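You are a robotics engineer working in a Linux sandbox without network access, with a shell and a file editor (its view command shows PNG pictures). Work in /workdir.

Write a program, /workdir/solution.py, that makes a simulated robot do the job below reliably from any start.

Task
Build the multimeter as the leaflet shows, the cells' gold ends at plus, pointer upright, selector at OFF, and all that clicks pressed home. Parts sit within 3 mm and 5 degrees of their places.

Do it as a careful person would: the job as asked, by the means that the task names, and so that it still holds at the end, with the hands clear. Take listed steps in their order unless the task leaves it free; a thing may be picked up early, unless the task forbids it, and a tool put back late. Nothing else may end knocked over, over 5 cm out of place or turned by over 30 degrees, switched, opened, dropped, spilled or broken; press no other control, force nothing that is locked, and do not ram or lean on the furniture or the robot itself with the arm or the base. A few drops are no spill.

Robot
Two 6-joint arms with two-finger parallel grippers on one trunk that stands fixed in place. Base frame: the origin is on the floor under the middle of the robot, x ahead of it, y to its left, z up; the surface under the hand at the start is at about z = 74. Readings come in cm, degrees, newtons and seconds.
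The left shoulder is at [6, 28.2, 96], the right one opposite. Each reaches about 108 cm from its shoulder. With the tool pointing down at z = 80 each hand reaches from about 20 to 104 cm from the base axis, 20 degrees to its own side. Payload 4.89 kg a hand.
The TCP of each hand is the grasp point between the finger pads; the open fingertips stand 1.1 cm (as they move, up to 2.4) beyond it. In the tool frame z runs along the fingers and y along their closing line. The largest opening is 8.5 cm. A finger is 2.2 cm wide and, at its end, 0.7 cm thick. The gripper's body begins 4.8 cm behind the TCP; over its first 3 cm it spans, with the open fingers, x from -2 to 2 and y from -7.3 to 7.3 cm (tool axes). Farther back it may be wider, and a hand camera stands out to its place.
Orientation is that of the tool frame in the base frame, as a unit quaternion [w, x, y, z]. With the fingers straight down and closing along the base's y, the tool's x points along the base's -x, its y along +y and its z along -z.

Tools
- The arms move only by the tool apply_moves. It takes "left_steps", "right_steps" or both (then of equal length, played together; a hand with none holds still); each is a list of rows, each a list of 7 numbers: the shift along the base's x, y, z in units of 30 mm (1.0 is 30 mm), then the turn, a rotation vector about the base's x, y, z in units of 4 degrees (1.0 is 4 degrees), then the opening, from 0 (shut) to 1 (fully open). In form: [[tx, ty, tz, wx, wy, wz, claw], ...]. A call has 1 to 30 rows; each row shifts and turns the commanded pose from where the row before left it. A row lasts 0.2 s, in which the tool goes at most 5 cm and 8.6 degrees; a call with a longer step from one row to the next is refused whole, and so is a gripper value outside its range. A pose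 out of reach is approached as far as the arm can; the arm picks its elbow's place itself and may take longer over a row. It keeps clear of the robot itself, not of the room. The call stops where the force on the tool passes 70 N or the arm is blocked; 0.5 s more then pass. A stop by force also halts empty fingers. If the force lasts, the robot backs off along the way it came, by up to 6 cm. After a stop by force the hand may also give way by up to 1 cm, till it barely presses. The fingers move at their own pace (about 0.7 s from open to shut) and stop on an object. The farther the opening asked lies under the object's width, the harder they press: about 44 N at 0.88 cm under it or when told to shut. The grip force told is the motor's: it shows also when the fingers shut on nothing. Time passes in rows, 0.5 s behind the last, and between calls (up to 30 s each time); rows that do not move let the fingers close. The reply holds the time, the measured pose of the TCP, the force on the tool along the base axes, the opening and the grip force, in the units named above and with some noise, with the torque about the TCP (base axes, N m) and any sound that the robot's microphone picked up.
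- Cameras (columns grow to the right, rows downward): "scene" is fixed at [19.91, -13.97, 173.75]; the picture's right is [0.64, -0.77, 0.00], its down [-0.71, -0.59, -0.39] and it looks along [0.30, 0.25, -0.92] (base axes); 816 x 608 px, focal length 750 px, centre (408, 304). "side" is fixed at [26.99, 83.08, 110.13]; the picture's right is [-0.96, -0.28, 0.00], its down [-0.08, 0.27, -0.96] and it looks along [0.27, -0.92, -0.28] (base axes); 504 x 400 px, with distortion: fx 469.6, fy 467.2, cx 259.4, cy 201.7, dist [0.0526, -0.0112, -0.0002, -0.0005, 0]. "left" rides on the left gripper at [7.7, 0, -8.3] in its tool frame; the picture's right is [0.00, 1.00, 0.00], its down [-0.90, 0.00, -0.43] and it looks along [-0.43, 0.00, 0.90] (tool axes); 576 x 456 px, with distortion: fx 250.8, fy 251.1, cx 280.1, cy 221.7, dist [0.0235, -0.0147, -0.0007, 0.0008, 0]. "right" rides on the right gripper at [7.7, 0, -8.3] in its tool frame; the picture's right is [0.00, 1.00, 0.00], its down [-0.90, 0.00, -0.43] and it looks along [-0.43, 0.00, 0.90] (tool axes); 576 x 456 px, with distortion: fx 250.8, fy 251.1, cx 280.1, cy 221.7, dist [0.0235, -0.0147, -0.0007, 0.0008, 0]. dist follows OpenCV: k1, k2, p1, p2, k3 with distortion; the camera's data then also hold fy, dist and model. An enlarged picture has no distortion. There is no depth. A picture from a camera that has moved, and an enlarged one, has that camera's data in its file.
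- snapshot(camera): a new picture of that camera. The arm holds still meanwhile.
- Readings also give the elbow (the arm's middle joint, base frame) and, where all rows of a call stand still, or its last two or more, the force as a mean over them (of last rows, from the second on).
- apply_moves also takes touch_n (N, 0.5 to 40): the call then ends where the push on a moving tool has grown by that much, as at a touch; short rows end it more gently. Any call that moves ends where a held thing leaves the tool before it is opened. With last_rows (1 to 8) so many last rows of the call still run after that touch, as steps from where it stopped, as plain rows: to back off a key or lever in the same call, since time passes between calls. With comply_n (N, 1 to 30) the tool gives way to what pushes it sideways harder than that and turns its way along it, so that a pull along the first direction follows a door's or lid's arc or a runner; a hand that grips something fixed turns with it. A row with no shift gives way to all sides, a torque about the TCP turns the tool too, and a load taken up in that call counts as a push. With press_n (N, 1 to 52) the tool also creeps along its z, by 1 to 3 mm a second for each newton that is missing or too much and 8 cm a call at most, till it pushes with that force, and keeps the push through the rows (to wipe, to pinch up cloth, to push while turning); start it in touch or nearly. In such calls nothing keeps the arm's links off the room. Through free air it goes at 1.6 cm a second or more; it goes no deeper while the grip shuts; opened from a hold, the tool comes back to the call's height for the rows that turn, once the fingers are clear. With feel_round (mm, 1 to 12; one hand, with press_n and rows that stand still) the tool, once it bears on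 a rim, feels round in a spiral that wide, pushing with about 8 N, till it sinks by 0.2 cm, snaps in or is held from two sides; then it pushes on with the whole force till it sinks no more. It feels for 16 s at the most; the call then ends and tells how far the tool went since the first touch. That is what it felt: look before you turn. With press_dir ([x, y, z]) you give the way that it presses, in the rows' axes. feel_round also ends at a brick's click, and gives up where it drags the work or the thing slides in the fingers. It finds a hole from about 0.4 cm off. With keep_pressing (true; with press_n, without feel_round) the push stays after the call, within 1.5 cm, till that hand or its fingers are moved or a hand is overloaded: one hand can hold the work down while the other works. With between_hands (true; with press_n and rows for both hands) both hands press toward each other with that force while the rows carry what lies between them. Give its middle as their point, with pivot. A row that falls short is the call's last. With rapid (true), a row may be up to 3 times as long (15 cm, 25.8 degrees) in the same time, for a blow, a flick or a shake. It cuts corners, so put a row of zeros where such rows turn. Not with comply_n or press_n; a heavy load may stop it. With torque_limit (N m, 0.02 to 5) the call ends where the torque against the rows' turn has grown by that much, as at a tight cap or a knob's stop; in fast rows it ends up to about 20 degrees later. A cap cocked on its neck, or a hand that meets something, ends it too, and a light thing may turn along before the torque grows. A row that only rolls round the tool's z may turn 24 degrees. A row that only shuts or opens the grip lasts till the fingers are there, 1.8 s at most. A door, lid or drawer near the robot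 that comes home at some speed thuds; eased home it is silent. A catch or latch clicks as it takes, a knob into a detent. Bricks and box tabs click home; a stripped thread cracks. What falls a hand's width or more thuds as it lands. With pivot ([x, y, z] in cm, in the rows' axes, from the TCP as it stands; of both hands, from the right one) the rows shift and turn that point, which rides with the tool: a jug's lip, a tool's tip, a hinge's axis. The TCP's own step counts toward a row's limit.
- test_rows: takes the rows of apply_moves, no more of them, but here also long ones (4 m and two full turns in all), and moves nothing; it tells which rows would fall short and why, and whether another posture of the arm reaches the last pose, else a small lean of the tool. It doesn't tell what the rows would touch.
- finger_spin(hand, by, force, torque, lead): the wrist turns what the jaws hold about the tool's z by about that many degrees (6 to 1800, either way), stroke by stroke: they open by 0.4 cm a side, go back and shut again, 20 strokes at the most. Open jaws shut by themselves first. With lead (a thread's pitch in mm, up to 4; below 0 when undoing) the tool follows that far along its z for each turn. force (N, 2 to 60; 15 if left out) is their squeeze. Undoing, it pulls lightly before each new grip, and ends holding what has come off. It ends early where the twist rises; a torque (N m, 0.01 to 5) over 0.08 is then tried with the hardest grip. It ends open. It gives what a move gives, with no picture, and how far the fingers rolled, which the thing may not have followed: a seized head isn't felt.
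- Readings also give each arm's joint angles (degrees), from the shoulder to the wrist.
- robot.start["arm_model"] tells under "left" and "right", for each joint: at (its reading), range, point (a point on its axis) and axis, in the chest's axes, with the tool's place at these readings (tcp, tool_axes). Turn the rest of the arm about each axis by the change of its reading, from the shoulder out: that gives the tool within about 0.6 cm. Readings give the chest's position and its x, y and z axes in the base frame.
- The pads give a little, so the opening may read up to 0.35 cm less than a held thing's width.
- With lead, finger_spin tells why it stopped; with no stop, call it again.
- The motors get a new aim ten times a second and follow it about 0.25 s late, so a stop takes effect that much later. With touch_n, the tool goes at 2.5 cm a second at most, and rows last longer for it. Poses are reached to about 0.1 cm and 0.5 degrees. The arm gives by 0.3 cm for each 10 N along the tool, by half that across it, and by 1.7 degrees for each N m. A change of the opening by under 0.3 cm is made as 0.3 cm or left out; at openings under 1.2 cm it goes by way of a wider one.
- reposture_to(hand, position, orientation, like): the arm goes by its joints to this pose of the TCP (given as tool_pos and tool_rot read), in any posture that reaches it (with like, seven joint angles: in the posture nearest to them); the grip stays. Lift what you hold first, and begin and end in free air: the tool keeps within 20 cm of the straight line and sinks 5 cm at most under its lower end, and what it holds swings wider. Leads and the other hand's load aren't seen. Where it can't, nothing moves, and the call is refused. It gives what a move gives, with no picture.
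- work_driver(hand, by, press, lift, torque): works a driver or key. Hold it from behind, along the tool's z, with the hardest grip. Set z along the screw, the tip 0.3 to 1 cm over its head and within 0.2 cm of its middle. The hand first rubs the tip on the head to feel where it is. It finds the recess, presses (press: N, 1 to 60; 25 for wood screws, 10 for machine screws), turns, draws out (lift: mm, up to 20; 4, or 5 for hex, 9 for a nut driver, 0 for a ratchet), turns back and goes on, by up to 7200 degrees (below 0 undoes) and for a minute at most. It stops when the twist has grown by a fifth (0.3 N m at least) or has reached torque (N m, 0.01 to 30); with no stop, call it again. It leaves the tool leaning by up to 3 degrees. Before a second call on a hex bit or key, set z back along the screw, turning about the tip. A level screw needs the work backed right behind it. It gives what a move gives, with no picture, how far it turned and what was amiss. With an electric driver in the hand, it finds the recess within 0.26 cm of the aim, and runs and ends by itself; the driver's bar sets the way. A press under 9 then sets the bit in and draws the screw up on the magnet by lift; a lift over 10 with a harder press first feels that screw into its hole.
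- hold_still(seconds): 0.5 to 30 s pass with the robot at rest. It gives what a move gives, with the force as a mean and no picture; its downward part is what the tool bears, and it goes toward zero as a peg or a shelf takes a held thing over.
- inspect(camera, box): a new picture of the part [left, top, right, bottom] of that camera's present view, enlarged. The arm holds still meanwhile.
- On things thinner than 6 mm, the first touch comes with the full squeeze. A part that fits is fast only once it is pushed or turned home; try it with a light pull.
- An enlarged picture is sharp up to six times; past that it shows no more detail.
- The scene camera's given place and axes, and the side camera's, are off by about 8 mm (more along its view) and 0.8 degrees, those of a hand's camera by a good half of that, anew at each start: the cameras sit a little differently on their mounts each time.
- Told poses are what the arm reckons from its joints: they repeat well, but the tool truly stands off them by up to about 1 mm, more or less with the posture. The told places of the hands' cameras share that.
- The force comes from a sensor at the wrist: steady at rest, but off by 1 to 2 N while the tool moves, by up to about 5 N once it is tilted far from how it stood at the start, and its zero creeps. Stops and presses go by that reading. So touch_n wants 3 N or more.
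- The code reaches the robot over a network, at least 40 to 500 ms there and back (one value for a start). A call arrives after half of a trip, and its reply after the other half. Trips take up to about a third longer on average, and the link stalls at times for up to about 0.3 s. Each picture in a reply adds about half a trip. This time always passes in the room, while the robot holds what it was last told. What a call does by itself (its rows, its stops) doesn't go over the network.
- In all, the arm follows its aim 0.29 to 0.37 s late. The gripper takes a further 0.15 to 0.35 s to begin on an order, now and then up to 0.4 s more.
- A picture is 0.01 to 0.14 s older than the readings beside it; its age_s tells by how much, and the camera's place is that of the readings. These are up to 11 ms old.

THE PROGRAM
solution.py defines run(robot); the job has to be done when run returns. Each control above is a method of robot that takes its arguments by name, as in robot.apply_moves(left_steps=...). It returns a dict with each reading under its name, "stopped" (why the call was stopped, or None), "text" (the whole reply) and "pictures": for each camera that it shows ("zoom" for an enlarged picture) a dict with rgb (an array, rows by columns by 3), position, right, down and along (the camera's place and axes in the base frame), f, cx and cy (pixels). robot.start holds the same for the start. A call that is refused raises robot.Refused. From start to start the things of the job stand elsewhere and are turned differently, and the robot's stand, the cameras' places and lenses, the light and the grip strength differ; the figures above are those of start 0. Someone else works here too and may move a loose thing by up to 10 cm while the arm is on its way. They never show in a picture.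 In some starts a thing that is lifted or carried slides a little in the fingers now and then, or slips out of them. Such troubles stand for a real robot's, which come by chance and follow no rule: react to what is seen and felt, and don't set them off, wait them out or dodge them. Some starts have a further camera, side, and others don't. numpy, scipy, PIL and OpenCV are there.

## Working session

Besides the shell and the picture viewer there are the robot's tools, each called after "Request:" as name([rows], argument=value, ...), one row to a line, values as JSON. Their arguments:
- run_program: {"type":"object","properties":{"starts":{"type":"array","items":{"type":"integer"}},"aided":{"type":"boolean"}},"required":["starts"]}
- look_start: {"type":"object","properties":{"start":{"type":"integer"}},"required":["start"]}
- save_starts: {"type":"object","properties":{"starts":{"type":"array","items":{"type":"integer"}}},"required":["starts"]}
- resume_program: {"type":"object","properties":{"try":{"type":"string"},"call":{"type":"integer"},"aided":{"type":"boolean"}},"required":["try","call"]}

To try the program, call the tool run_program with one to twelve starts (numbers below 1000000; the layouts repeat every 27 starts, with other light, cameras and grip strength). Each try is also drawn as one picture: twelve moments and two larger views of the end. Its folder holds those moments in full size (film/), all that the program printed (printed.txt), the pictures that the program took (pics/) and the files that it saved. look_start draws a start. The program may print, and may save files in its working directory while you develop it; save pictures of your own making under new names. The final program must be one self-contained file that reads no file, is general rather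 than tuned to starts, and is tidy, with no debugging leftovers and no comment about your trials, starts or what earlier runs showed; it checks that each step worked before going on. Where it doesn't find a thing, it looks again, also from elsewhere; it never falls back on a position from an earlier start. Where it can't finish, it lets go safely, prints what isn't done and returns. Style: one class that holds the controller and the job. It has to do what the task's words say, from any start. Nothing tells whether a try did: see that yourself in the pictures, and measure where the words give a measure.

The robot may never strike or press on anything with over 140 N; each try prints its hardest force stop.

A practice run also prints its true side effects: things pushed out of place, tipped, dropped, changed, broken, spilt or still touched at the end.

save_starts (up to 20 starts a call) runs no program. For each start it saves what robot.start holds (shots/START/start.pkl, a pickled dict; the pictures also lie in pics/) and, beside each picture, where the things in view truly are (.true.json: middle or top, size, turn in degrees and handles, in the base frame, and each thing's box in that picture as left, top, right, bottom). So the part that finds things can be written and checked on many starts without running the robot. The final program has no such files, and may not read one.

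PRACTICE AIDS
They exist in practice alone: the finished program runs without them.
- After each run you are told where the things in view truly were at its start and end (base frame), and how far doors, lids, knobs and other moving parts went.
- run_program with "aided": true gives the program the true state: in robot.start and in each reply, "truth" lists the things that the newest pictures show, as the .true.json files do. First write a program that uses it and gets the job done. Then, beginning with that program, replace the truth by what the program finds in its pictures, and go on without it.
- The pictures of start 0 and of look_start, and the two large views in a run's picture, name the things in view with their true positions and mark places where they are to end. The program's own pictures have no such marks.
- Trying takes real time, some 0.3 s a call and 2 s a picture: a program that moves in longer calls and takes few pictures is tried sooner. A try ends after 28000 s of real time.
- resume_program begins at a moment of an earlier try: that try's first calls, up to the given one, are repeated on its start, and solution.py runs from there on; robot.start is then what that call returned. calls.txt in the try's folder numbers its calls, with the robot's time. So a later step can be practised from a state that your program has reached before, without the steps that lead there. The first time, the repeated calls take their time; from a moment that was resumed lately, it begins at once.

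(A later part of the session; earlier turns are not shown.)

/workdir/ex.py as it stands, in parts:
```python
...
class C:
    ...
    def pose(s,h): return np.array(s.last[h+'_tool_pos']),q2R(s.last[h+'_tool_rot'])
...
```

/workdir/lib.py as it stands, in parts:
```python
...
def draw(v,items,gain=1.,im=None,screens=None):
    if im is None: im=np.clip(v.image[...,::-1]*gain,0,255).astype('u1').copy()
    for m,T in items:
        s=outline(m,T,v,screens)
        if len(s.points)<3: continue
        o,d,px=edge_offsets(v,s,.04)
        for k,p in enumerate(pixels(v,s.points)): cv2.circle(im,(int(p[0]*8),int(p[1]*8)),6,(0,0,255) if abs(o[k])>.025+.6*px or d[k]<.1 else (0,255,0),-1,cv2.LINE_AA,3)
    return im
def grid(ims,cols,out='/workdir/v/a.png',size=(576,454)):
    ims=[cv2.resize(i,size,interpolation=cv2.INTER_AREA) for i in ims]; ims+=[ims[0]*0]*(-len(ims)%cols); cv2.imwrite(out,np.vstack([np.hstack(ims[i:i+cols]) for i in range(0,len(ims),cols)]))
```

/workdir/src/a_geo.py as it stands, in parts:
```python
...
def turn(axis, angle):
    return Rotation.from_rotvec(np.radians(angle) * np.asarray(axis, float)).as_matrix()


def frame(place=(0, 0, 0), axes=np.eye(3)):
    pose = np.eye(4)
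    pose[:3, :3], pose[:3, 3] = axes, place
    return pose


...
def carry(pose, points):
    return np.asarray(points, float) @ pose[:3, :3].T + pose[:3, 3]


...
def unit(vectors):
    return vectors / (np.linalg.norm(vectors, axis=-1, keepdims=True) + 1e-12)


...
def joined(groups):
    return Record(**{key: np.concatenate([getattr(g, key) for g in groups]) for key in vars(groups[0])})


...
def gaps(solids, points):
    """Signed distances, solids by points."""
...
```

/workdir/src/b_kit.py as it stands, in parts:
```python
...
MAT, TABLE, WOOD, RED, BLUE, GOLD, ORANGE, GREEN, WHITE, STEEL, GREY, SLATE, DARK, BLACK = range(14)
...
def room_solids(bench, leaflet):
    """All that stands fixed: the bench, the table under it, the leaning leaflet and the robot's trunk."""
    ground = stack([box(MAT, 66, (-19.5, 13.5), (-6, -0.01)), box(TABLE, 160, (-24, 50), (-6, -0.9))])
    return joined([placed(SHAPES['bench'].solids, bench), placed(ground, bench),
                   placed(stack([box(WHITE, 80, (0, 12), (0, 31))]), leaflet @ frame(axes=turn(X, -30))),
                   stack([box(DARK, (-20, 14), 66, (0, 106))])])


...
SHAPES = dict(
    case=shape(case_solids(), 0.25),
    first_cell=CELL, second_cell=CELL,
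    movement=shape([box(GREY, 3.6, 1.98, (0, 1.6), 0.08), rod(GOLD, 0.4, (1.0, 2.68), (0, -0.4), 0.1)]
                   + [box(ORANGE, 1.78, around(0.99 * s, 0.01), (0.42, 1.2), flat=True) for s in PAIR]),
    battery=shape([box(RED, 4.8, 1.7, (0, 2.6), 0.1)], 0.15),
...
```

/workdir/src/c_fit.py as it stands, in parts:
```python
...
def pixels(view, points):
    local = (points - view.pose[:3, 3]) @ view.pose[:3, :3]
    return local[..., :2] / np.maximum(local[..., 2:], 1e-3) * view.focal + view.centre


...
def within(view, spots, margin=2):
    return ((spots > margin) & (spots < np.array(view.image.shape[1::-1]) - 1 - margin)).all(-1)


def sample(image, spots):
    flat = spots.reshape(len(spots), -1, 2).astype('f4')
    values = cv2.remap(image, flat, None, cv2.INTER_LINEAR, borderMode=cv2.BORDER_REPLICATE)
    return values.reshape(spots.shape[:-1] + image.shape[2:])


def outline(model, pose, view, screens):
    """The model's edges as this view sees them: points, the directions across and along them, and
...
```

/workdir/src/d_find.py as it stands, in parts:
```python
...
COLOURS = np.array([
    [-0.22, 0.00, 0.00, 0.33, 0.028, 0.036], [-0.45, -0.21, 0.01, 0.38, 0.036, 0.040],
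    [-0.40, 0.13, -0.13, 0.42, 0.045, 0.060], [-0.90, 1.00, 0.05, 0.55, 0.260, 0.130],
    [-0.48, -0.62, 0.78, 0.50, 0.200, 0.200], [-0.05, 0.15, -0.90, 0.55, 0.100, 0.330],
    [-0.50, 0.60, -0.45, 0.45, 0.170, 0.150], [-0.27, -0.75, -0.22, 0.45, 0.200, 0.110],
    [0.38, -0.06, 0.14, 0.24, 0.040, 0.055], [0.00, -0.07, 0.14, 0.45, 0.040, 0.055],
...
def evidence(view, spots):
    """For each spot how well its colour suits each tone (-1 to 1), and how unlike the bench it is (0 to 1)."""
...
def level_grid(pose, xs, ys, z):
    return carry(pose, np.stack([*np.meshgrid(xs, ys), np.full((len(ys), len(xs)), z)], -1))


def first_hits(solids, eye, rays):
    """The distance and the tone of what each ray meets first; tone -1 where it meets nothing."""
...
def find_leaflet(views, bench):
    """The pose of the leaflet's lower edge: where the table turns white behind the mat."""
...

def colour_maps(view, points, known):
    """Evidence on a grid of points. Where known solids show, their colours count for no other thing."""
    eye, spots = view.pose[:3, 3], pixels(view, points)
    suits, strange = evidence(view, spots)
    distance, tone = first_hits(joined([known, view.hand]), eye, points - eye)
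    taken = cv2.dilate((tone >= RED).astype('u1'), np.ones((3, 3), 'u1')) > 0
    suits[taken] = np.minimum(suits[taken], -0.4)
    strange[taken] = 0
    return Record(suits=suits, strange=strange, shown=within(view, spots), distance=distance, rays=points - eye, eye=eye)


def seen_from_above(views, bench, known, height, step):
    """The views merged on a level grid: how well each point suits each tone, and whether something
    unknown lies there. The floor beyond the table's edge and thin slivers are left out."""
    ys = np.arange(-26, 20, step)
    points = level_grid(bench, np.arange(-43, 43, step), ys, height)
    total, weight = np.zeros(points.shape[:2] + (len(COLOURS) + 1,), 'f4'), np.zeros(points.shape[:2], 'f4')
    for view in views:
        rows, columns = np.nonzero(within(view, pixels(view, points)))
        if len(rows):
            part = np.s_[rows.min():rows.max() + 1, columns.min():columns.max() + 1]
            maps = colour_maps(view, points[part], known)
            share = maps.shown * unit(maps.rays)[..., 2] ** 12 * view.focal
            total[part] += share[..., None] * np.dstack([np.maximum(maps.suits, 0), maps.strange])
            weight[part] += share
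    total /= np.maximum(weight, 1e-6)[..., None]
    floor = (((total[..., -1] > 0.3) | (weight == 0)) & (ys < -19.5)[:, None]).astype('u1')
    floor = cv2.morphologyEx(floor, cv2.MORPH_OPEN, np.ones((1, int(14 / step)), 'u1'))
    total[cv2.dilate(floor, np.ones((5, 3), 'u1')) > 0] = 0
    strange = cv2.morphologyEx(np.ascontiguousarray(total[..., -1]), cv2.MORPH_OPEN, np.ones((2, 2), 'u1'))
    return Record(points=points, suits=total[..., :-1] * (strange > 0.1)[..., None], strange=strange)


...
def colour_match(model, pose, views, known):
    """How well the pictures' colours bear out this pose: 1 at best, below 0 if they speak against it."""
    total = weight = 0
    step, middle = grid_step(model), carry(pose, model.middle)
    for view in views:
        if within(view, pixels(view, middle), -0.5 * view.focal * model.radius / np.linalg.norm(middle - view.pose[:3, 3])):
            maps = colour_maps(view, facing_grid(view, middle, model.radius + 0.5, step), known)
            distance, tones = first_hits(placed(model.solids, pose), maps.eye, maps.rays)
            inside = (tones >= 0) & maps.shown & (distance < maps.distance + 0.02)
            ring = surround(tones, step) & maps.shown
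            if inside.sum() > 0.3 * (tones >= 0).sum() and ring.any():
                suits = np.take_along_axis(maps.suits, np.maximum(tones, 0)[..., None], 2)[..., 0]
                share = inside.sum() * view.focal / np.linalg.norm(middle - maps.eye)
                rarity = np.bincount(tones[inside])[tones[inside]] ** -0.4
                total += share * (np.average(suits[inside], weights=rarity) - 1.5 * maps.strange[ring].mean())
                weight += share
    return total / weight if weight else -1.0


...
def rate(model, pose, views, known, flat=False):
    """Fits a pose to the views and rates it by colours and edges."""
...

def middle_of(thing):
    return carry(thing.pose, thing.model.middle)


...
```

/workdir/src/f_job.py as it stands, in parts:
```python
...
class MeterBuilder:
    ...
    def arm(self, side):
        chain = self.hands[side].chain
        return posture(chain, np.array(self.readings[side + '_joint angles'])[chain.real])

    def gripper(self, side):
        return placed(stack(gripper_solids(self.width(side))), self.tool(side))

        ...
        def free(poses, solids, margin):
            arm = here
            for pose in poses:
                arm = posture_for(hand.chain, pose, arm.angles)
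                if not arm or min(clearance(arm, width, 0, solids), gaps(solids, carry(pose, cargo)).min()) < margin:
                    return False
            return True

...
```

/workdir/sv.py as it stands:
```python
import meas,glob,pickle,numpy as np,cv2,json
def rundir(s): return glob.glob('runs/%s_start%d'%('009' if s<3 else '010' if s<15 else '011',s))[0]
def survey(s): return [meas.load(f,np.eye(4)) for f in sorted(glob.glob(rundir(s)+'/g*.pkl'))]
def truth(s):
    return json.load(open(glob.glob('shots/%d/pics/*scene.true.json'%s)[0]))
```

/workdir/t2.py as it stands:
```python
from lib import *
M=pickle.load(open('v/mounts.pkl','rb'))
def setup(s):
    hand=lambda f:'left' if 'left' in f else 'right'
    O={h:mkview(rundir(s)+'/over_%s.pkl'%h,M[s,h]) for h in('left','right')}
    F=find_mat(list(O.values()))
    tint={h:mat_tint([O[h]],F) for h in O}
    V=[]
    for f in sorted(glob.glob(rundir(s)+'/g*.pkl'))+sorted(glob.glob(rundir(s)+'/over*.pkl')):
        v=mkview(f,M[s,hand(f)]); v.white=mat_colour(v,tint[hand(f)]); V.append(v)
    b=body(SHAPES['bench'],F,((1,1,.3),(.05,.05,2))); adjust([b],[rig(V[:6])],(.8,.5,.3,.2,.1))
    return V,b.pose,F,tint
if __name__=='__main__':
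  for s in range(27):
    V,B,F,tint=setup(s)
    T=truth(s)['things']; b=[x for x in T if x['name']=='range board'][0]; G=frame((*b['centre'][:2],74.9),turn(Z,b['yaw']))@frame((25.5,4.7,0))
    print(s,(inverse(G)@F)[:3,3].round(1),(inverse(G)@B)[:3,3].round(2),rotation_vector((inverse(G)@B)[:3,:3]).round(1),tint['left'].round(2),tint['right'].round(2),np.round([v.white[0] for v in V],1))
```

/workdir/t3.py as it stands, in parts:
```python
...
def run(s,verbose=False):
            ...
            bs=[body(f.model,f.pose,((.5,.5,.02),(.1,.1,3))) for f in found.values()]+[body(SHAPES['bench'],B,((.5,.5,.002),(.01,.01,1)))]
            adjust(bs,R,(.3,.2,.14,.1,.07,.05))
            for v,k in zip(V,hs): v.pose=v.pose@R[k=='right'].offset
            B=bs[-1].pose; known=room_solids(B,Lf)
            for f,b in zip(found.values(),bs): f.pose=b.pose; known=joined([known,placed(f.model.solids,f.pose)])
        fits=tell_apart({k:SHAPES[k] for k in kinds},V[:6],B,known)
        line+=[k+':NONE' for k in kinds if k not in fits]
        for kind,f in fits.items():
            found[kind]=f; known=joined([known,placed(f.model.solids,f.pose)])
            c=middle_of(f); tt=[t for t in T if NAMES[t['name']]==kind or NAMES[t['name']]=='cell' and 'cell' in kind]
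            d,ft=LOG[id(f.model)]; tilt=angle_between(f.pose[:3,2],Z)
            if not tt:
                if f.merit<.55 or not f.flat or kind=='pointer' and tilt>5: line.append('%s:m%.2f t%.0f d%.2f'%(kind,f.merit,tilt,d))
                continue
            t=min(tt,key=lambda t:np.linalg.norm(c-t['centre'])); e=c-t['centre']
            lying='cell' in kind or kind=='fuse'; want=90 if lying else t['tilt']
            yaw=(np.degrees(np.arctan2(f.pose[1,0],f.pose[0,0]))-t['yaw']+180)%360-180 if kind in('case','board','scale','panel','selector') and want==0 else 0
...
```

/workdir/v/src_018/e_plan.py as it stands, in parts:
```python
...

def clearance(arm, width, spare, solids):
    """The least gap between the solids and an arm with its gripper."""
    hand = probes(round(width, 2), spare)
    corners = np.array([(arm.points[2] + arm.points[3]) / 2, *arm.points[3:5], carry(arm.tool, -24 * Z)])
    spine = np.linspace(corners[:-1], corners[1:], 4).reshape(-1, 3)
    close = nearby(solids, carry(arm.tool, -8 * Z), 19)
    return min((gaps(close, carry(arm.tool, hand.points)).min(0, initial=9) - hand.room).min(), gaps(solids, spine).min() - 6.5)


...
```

View /workdir/start0/pics/000_scene.png

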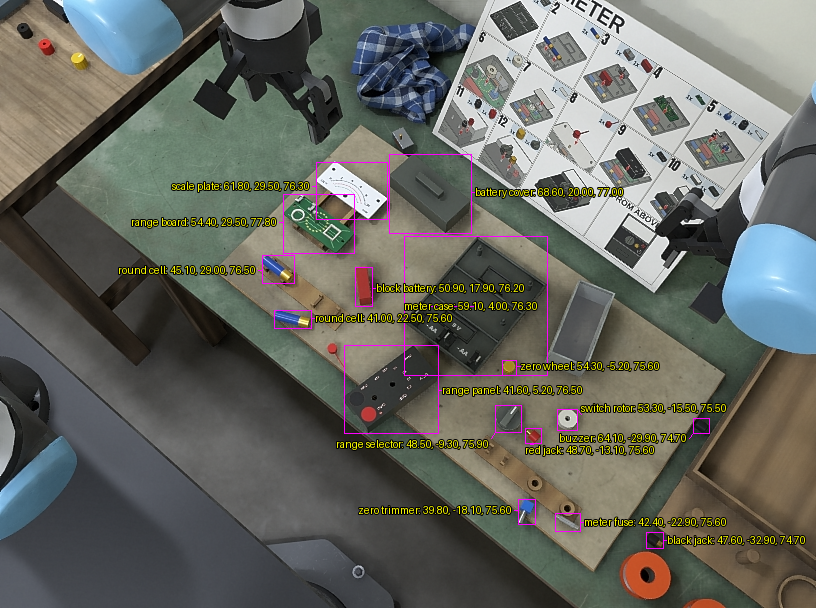

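View /workdir/v/leaf.png

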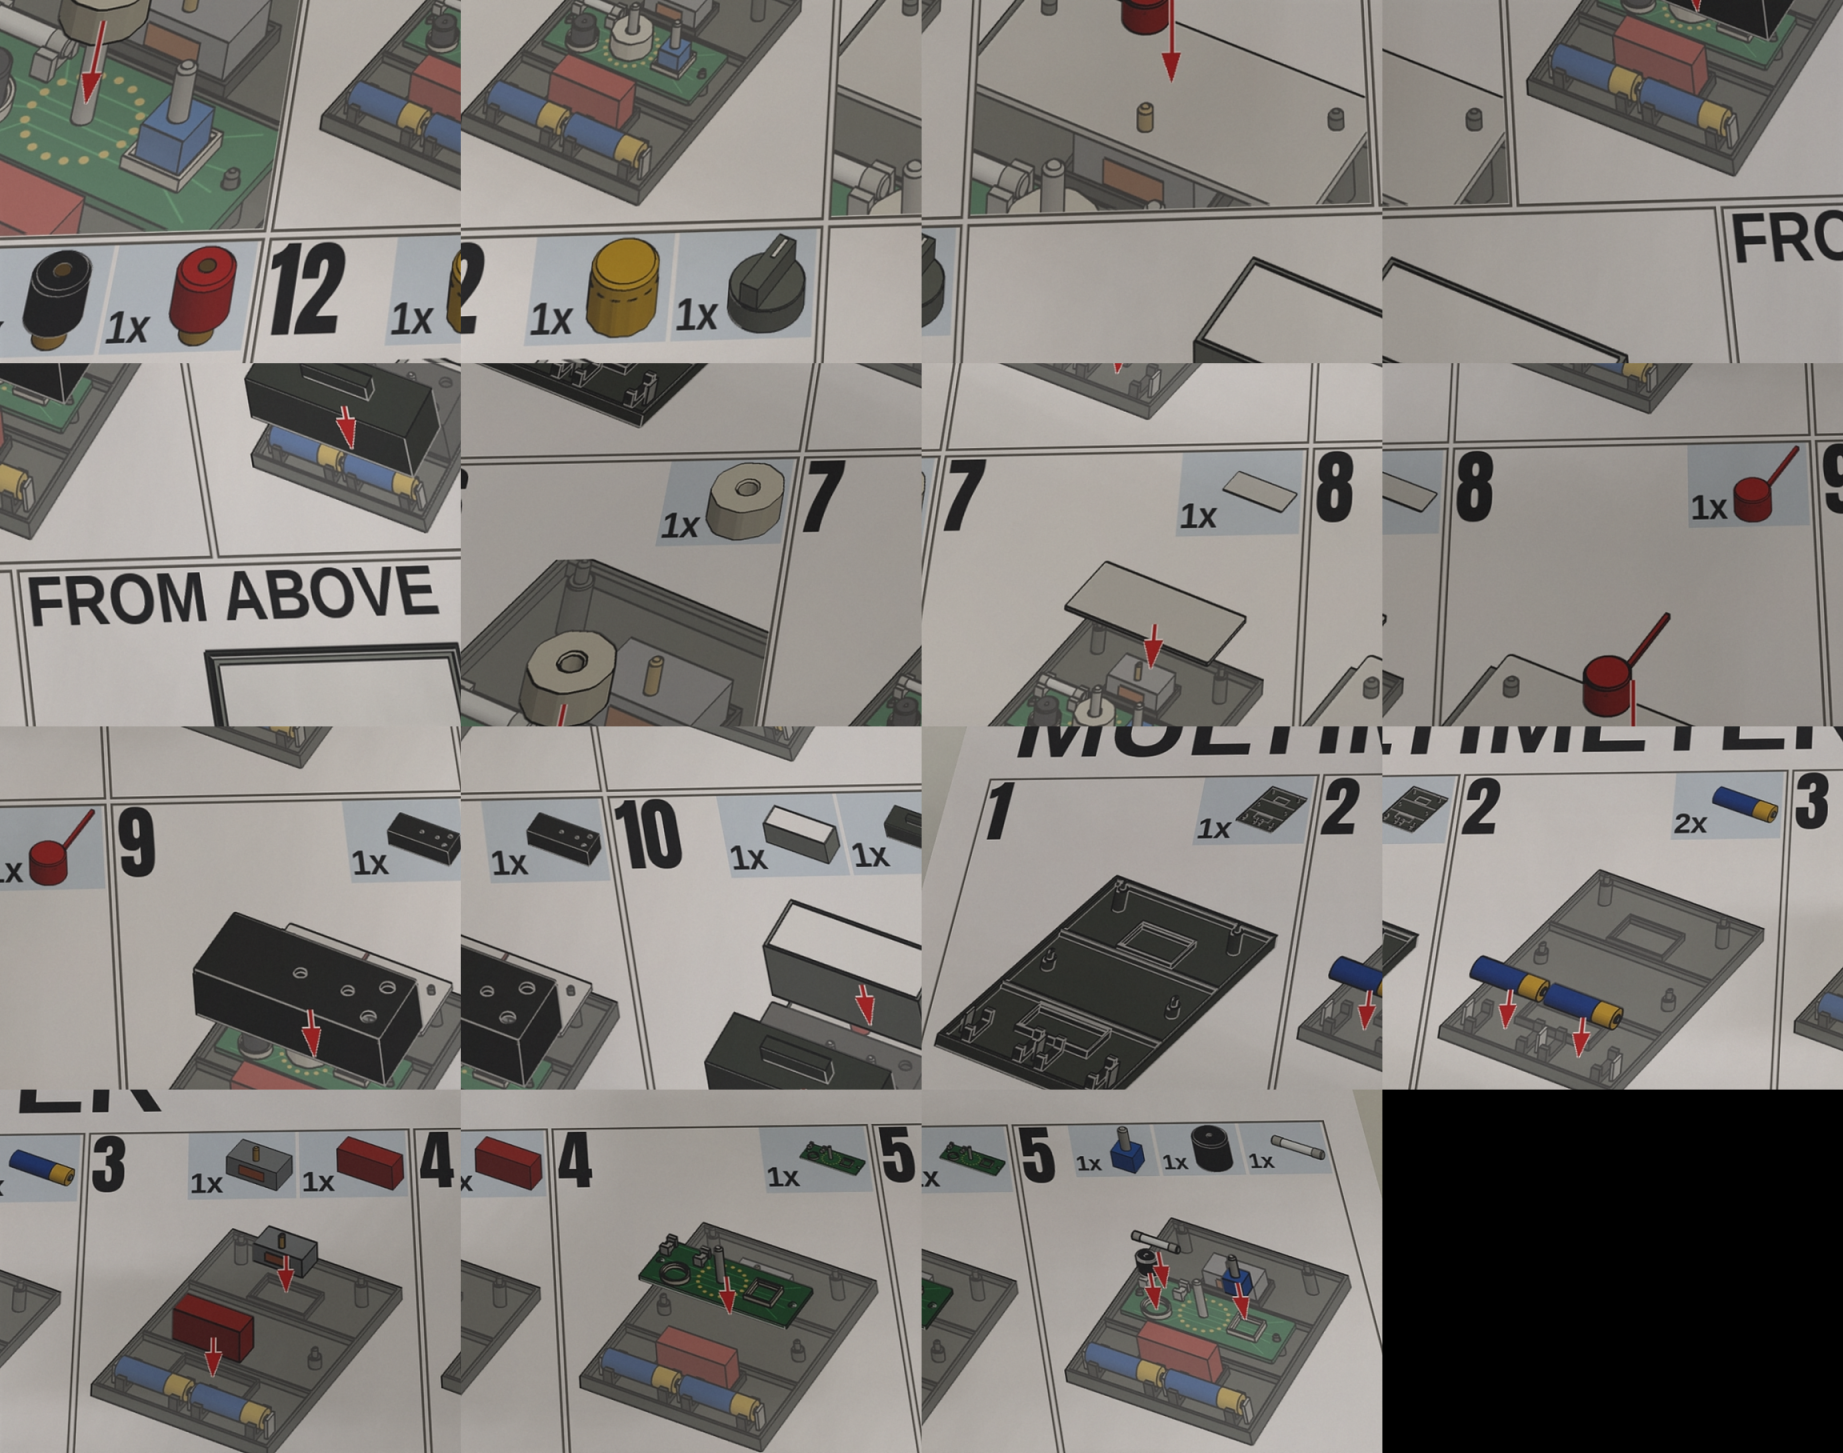

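```bash
cd /workdir; ls runs; ls runs/005* | head -60; ls runs/006* | head -80; python3 -c "
from PIL import Image
print(Image.open('v/leaf.png').size, Image.open('v/casem.png').size)"
```

```text
003_start4
004_start4
005_start4
006_start4
007_start23
008_start4
009_start0
009_start1
009_start2
010_start10
010_start11
010_start12
010_start13
010_start14
010_start3
010_start4
010_start5
010_start6
010_start7
010_start8
010_start9
011_start15
011_start16
011_start17
011_start18
011_start19
011_start20
011_start21
011_start22
011_start23
011_start24
011_start25
011_start26
012_start4
013_start4
014_start0
014_start8
015_start3
016_start3
017_start3
018_start10
018_start14
018_start3
all.pkl
all.png
board0.pkl
board0.png
board1.pkl
board1.png
board2.pkl
board2.png
calls.txt
case0.pkl
case0.png
case1.pkl
case1.png
case2.pkl
case2.png
case_00.pkl
case_00.png
case_01.pkl
case_01.png
case_10.pkl
case_10.png
case_11.pkl
case_11.png
case_20.pkl
case_20.png
case_21.pkl
case_21.png
cover0.pkl
cover0.png
film
film.png
panel0.pkl
panel0.png
pics
printed.txt
scale0.pkl
scale0.png
solution.py
win0.pkl
win0.png
win1.pkl
win1.png
z01.pkl
z01.png
z02.pkl
z02.png
z03.pkl
z03.png
z04.pkl
z04.png
z05.pkl
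z05.png
z06.pkl
z06.png
z07.pkl
z07.png
z08.pkl
z08.png
z09.pkl
z09.png
battery0.pkl
battery0.png
battery1.pkl
battery1.png
bla0.pkl
bla0.png
bla1.pkl
bla1.png
bla2.pkl
bla2.png
buzzer0.pkl
buzzer0.png
buzzer1.pkl
buzzer1.png
buzzer2.pkl
buzzer2.png
calls.txt
cell0.pkl
cell0.png
cell1.pkl
cell1.png
cell2.pkl
cell2.png
film
film.png
fixL0.pkl
fixL0.png
fixL1.pkl
fixL1.png
fixL2.pkl
fixL2.png
fixR0.pkl
fixR0.png
fixR1.pkl
fixR1.png
fixR2.pkl
fixR2.png
fuse0.pkl
fuse0.png
fuse1.pkl
fuse1.png
fuse2.pkl
fuse2.png
mov0.pkl
mov0.png
mov1.pkl
mov1.png
mov2.pkl
mov2.png
pics
printed.txt
ptr0.pkl
ptr0.png
ptr1.pkl
ptr1.png
ptr2.pkl
ptr2.png
red0.pkl
red0.png
red1.pkl
red1.png
red2.pkl
red2.png
rotor0.pkl
rotor0.png
rotor1.pkl
rotor1.png
rotor2.pkl
rotor2.png
selector0.pkl
selector0.png
selector1.pkl
selector1.png
selector2.pkl
selector2.png
solution.py
trimmer0.pkl
trimmer0.png
trimmer1.pkl
trimmer1.png
(1843, 1453) (1728, 1362)
```

```bash
cd /workdir; export OMP_NUM_THREADS=1; cat > t13.py <<'E'
from lib import *
from t2 import setup
ims=[]
for s in map(int,sys.argv[1:]):
    V,B,F,tint=setup(s); B[2,3]=74.95
    Lf=find_leaflet(V[6:],B); known=room_solids(B,Lf); t=[t for t in truth(s)['things'] if t['name']=='meter case'][0]
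    m=SHAPES['case']; out=[]
    for flip in (0,180):
        P=frame((*t['centre'][:2],74.95),turn(Z,t['yaw']+flip))
        vs=[v for v in V[:6] if within(v,pixels(v,middle_of(Record(pose=P,model=m))),-60)]
        f=rate(m,P,vs,known,True); out.append('%d: merit %.2f match %.2f n%d'%(flip,f.merit,f.match,f.count))
        v=max(vs,key=lambda v:len(outline(m,P,v,None).points)); ims.append(draw(v,[(m,f.pose)],1.6))
    print(s,out)
grid(ims[:4],2,size=(864,681))
E
python3 t13.py 16 25 14 0 1 2 3
```

```text
16 ['0: merit 0.79 match 0.60 n903', '180: merit 0.76 match 0.54 n875']
25 ['0: merit 0.78 match 0.58 n960', '180: merit 0.77 match 0.56 n872']
14 ['0: merit 0.80 match 0.62 n918', '180: merit 0.79 match 0.59 n858']
0 ['0: merit 0.70 match 0.50 n817', '180: merit 0.61 match 0.42 n755']
1 ['0: merit 0.74 match 0.50 n790', '180: merit 0.71 match 0.43 n733']
2 ['0: merit 0.78 match 0.55 n495', '180: merit 0.76 match 0.52 n489']
3 ['0: merit 0.75 match 0.52 n971', '180: merit 0.73 match 0.47 n877']
```

View /workdir/v/a.png

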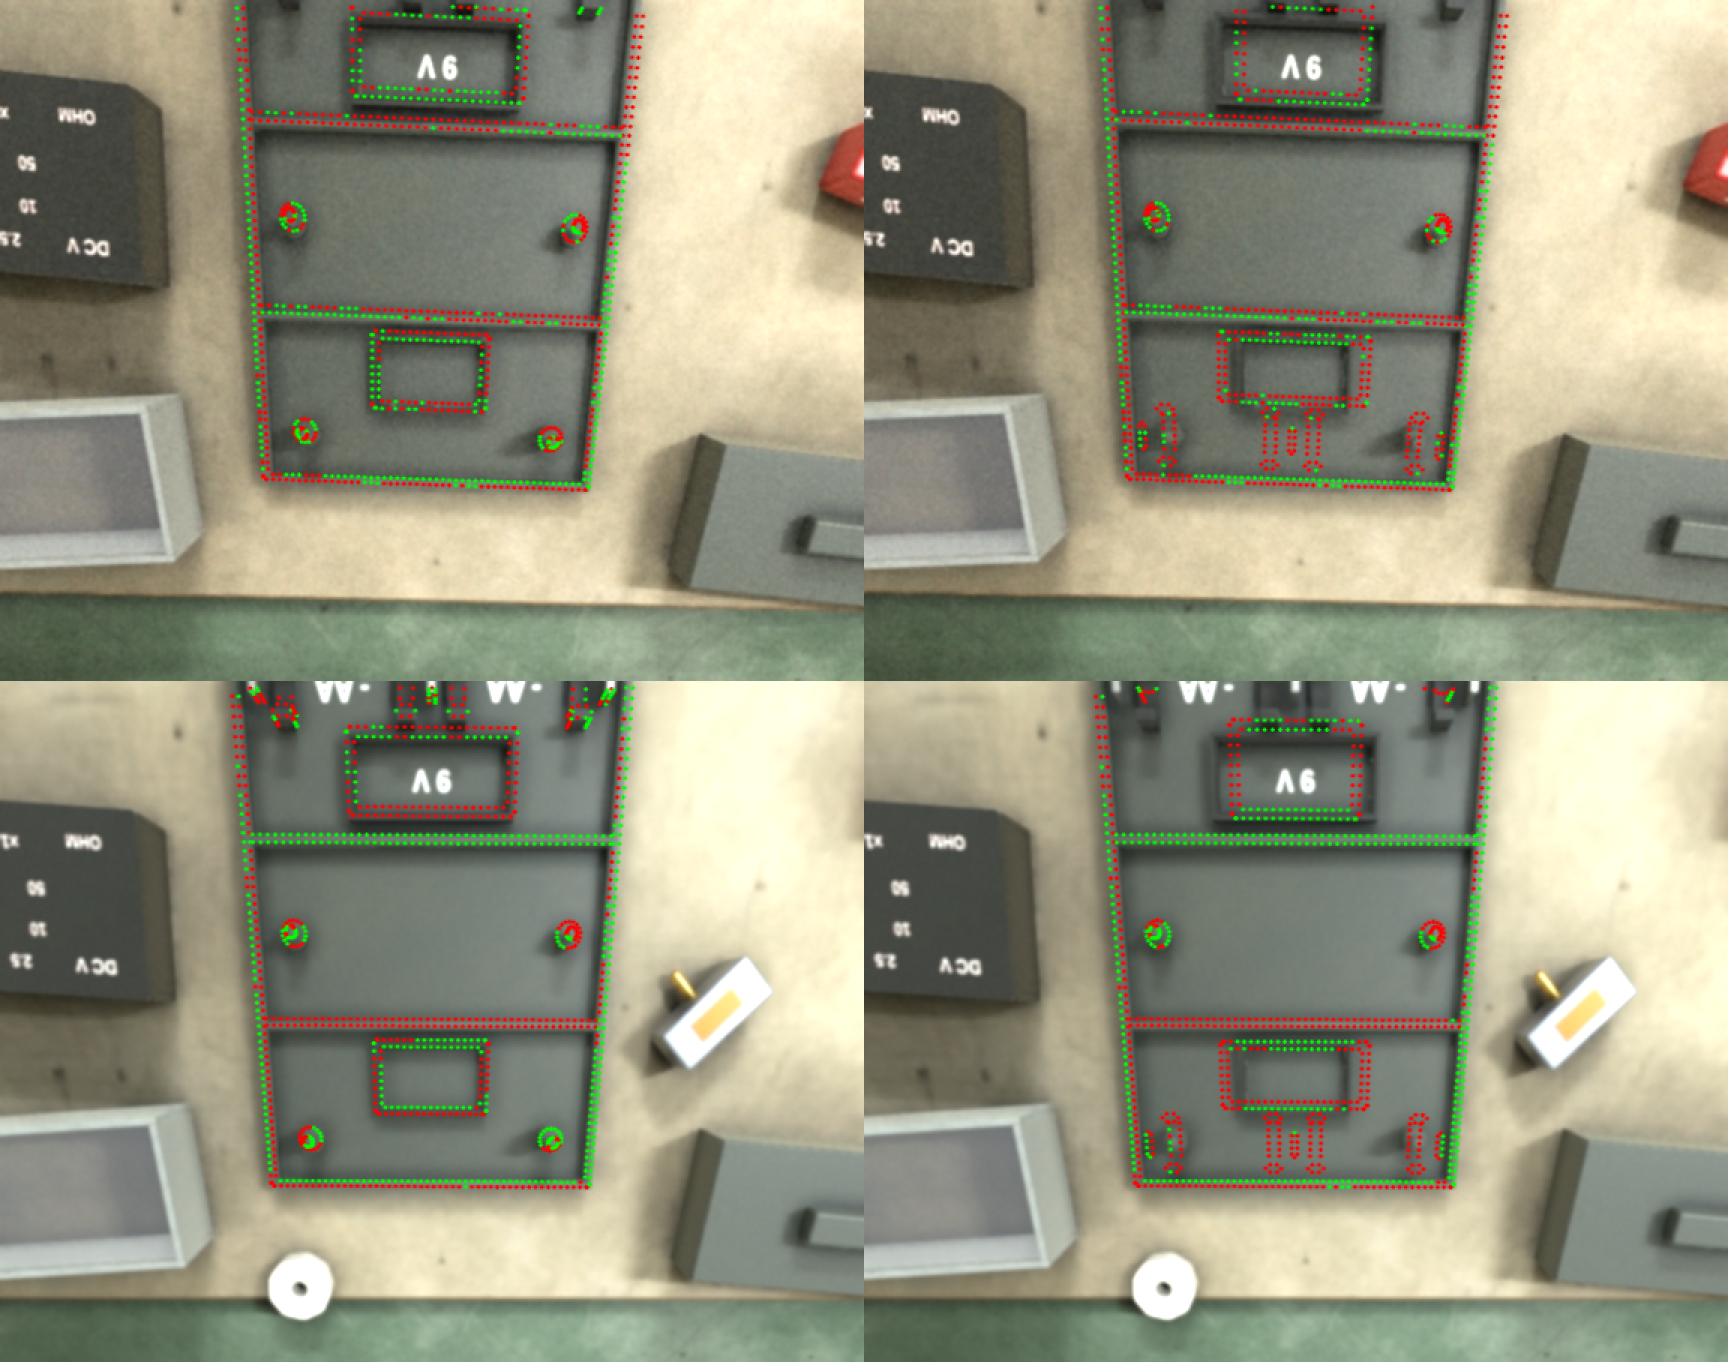

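```bash
cd /workdir; for r in 016_start3 017_start3 018_start3; do echo == $r; sed 's/; the commanded pose.*//' runs/$r/log.txt | grep -v truth | cut -c1-220 | grep -n -B7 -A2 -i -m2 "TROUBLE\|left the\|Traceback" | head -40; done; sed -n 30,42p runs/018_start3/calls.txt | cut -c1-200
```

```text
== 016_start3
19-#30       ('r', [27.8, 13.22, 80.41], 'F', [-0.4, 0.2, -0.2], 'w', 2.69, 0.0) ["right joints allow a turn about the tool's z of: [240.0, -100.0]"]
20-#31      {'touch_n': 4.0} ('r', [27.83, 13.27, 77.82], 'F', [-0.2, 0.0, 0.0], 'w', 2.69, 0.2) ["right joints allow a turn about the tool's z of: [240.0, -100.0]"]
21-#32       ('r', [27.83, 13.27, 77.83], 'F', [0.0, 0.0, 0.5], 'w', 1.39, 32.4) ["right joints allow a turn about the tool's z of: [240.0, -100.0]"]
22-#33       ('r', [27.81, 13.25, 79.32], 'F', [-0.1, -0.1, -0.5], 'w', 1.39, 31.9) ["right joints allow a turn about the tool's z of: [240.0, -100.0]"]
23-#34       ('r', [37.23, 6.61, 79.92], 'F', [-0.2, -0.1, 0.1], 'w', 1.33, 45.3) ["right joints allow a turn about the tool's z of: [220.0, -130.0]"]
24-#35       ('l', [36.24, 28.98, 90.86], 'F', [1.7, -1.5, 0.0], 'w', 8.52, 0.1) ["left joints allow a turn about the tool's z of: [170.0, -180.0]"]
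25-#37   fit sight [[-0.07 -0.04  0.03] [-0.   -0.01  0.28] m0.67 n429] [[ 0.12 -0.06 -0.12] [ 0.   -1.4  -0.33] m0.46 n172] cam [ 0.01  0.   -0.01][0.02 0.09 0.07]
26:#38       ('r', [37.18, 6.7, 79.98], 'F', [-0.1, 0.2, -0.2], 'w', 0.59, 0.1) ["right joints allow a turn about the tool's z of: [220.0, -120.0]", 'stopped in row 1 (right hand): the held thing left the tool
27:#38 Traceback (most recent call last):
28-  File "solution.py", line 1586, in run
29-    try: DEV.build()
== 017_start3
== 018_start3
24-#57   result first_cell [-0.21  0.06  0.36] [ 0.    0.17 -0.49]
25-#57 ===== second_cell t 150.2 cpu 48
26-#60   close second_cell moved [0.02 0.05 0.05] tilt 90
27-#60   plan S1.4 left lean 30/30 gap 0.27/0.21 w1.45 tip [ 0.11 -0.   -0.11]
28-#62   fit pick [[-0.    0.01  0.  ] [-0.13  0.07  0.06] m0.96 n272] cam [0. 0. 0.][-0.01  0.   -0.  ]
29-#64      {'touch_n': 5} ('l', [21.33, 19.56, 76.91], 'F', [-1.0, -0.5, -1.1], 'w', 2.64, 0.0) 
30-#65       ('l', [21.33, 19.57, 76.91], 'F', [-0.7, -0.4, -1.0], 'w', 1.39, 19.0) 
31:#67       ('l', [21.37, 19.55, 86.55], 'F', [-0.4, -0.5, -1.5], 'w', 1.0, 0.1) ['heard: thud', 'stopped in row 4 (left hand): the held thing left the tool']
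32:#67   TROUBLE stopped in row 4 (left hand): the held thing left the tool
33-#68       ('l', [21.37, 19.55, 86.55], 'F', [-0.4, -0.5, -1.8], 'w', 1.8, 0.0) 
34-#74   TROUBLE the second_cell is not where it was look_closely
30 67.3 s apply_moves
31 97.3 s apply_moves
32 97.5 s inspect
33 109.0 s apply_moves
34 116.3 s apply_moves
35 118.3 s apply_moves
36 118.4 s inspect
37 119.6 s apply_moves
38 122.6 s apply_moves
39 124.4 s apply_moves
40 125.8 s apply_moves
41 128.6 s apply_moves
42 133.8 s apply_moves
```

```bash
cd /workdir; df -h . | tail -1; du -sh runs; python3 - <<'E'
import re
s=open('src/d_find.py').read()
old=s[s.index('def colour_maps('):s.index('def seen_from_above(')]
new='''def colour_maps(view, points, known):
    """Evidence on a grid of points. Where known solids show, only vivid colours that aren't theirs
    count for another thing."""
    eye, spots = view.pose[:3, 3], pixels(view, points)
    suits, strange = evidence(view, spots)
    distance, tone = first_hits(joined([known, view.hand]), eye, points - eye)
    theirs = cv2.dilate((tone[..., None] == np.arange(RED, len(COLOURS))).astype('u1'), np.ones((3, 3), 'u1')) > 0
    taken, explained = theirs.any(-1), (theirs & (suits[..., RED:] > -0.5)).any(-1)
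    moot = (explained[..., None] | taken[..., None] & (np.arange(len(COLOURS)) > WHITE)) & (suits > -0.4)
    return Record(suits=np.where(moot, -0.4, suits), moot=moot, strange=strange * ~taken, taken=taken,
                  shown=within(view, spots), distance=distance, rays=points - eye, eye=eye)


'''
s=s.replace(old,new)
s=s.replace("suits = np.take_along_axis(maps.suits, np.maximum(tones, 0)[..., None], 2)[..., 0]",
"suits = np.take_along_axis(maps.suits + 0.6 * maps.moot, np.maximum(tones, 0)[..., None], 2)[..., 0]")
s=s.replace("np.dstack([np.maximum(maps.suits, 0), maps.strange])","np.dstack([np.maximum(maps.suits, 0), np.maximum(maps.strange, vivid)])")
s=s.replace("            share = maps.shown * unit(maps.rays)","            vivid = maps.taken * np.maximum(maps.suits[..., RED:].max(-1), 0)\n            share = maps.shown * unit(maps.rays)")
s=s.replace('''def middle_of(thing):''','''def lettering(case, views):
    """How much white lettering the views show where a case with this pose has its batteries."""
    points, marks = level_grid(case, np.arange(-3.6, 3.6, 0.08), np.arange(-7.6, -3.9, 0.08), 0.4), 0
    for view in views:
        spots = pixels(view, points)
        light = np.log(sample(view.image, spots).min(-1) + 10)[within(view, spots)]
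        marks += np.sum(light > np.median(light) + 0.5) if len(light) > 1500 else 0
    return marks


def middle_of(thing):''')
open('src/d_find.py','w').write(s)
s=open('src/e_plan.py').read()
s=s.replace('''def clearance(arm, width, spare, solids):
    """The least gap between the solids and an arm with its gripper."""''','''def clearance(arm, width, spare, solids, margin=0.0):
    """The least gap between the solids and an arm with its gripper, less a margin round the gripper."""''')
s=s.replace('''    return min((gaps(close, carry(arm.tool, hand.points)).min(0, initial=9) - hand.room).min(), gaps(solids, spine).min() - 6.5)''',
'''    free = gaps(close, carry(arm.tool, hand.points)).min(0, initial=9) - np.maximum(hand.room, margin)
    return min(free.min(), gaps(solids, spine).min() - 6.5)''')
open('src/e_plan.py','w').write(s)
s=open('t3.py').read()
s=s.replace("            found[kind]=f;","            if kind=='case':\n                a,b=[lettering(f.pose@frame(axes=turn(Z,q)),V[:6]) for q in (0,180)]; line.append('L%d/%d'%(a,b))\n                if b>a: f.pose=f.pose@frame(axes=turn(Z,180))\n            found[kind]=f;")
open('t3.py','w').write(s)
E
export OMP_NUM_THREADS=1; (python3 t3.py $(seq 0 2 26) > v/t3a.txt 2>&1 &) ; (python3 t3.py $(seq 1 2 26) > v/t3b.txt 2>&1 &) ; sleep 1; echo started
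```

```text
/dev/vda        252G  3.0G   79G   4% /
1.3G	runs
started
```

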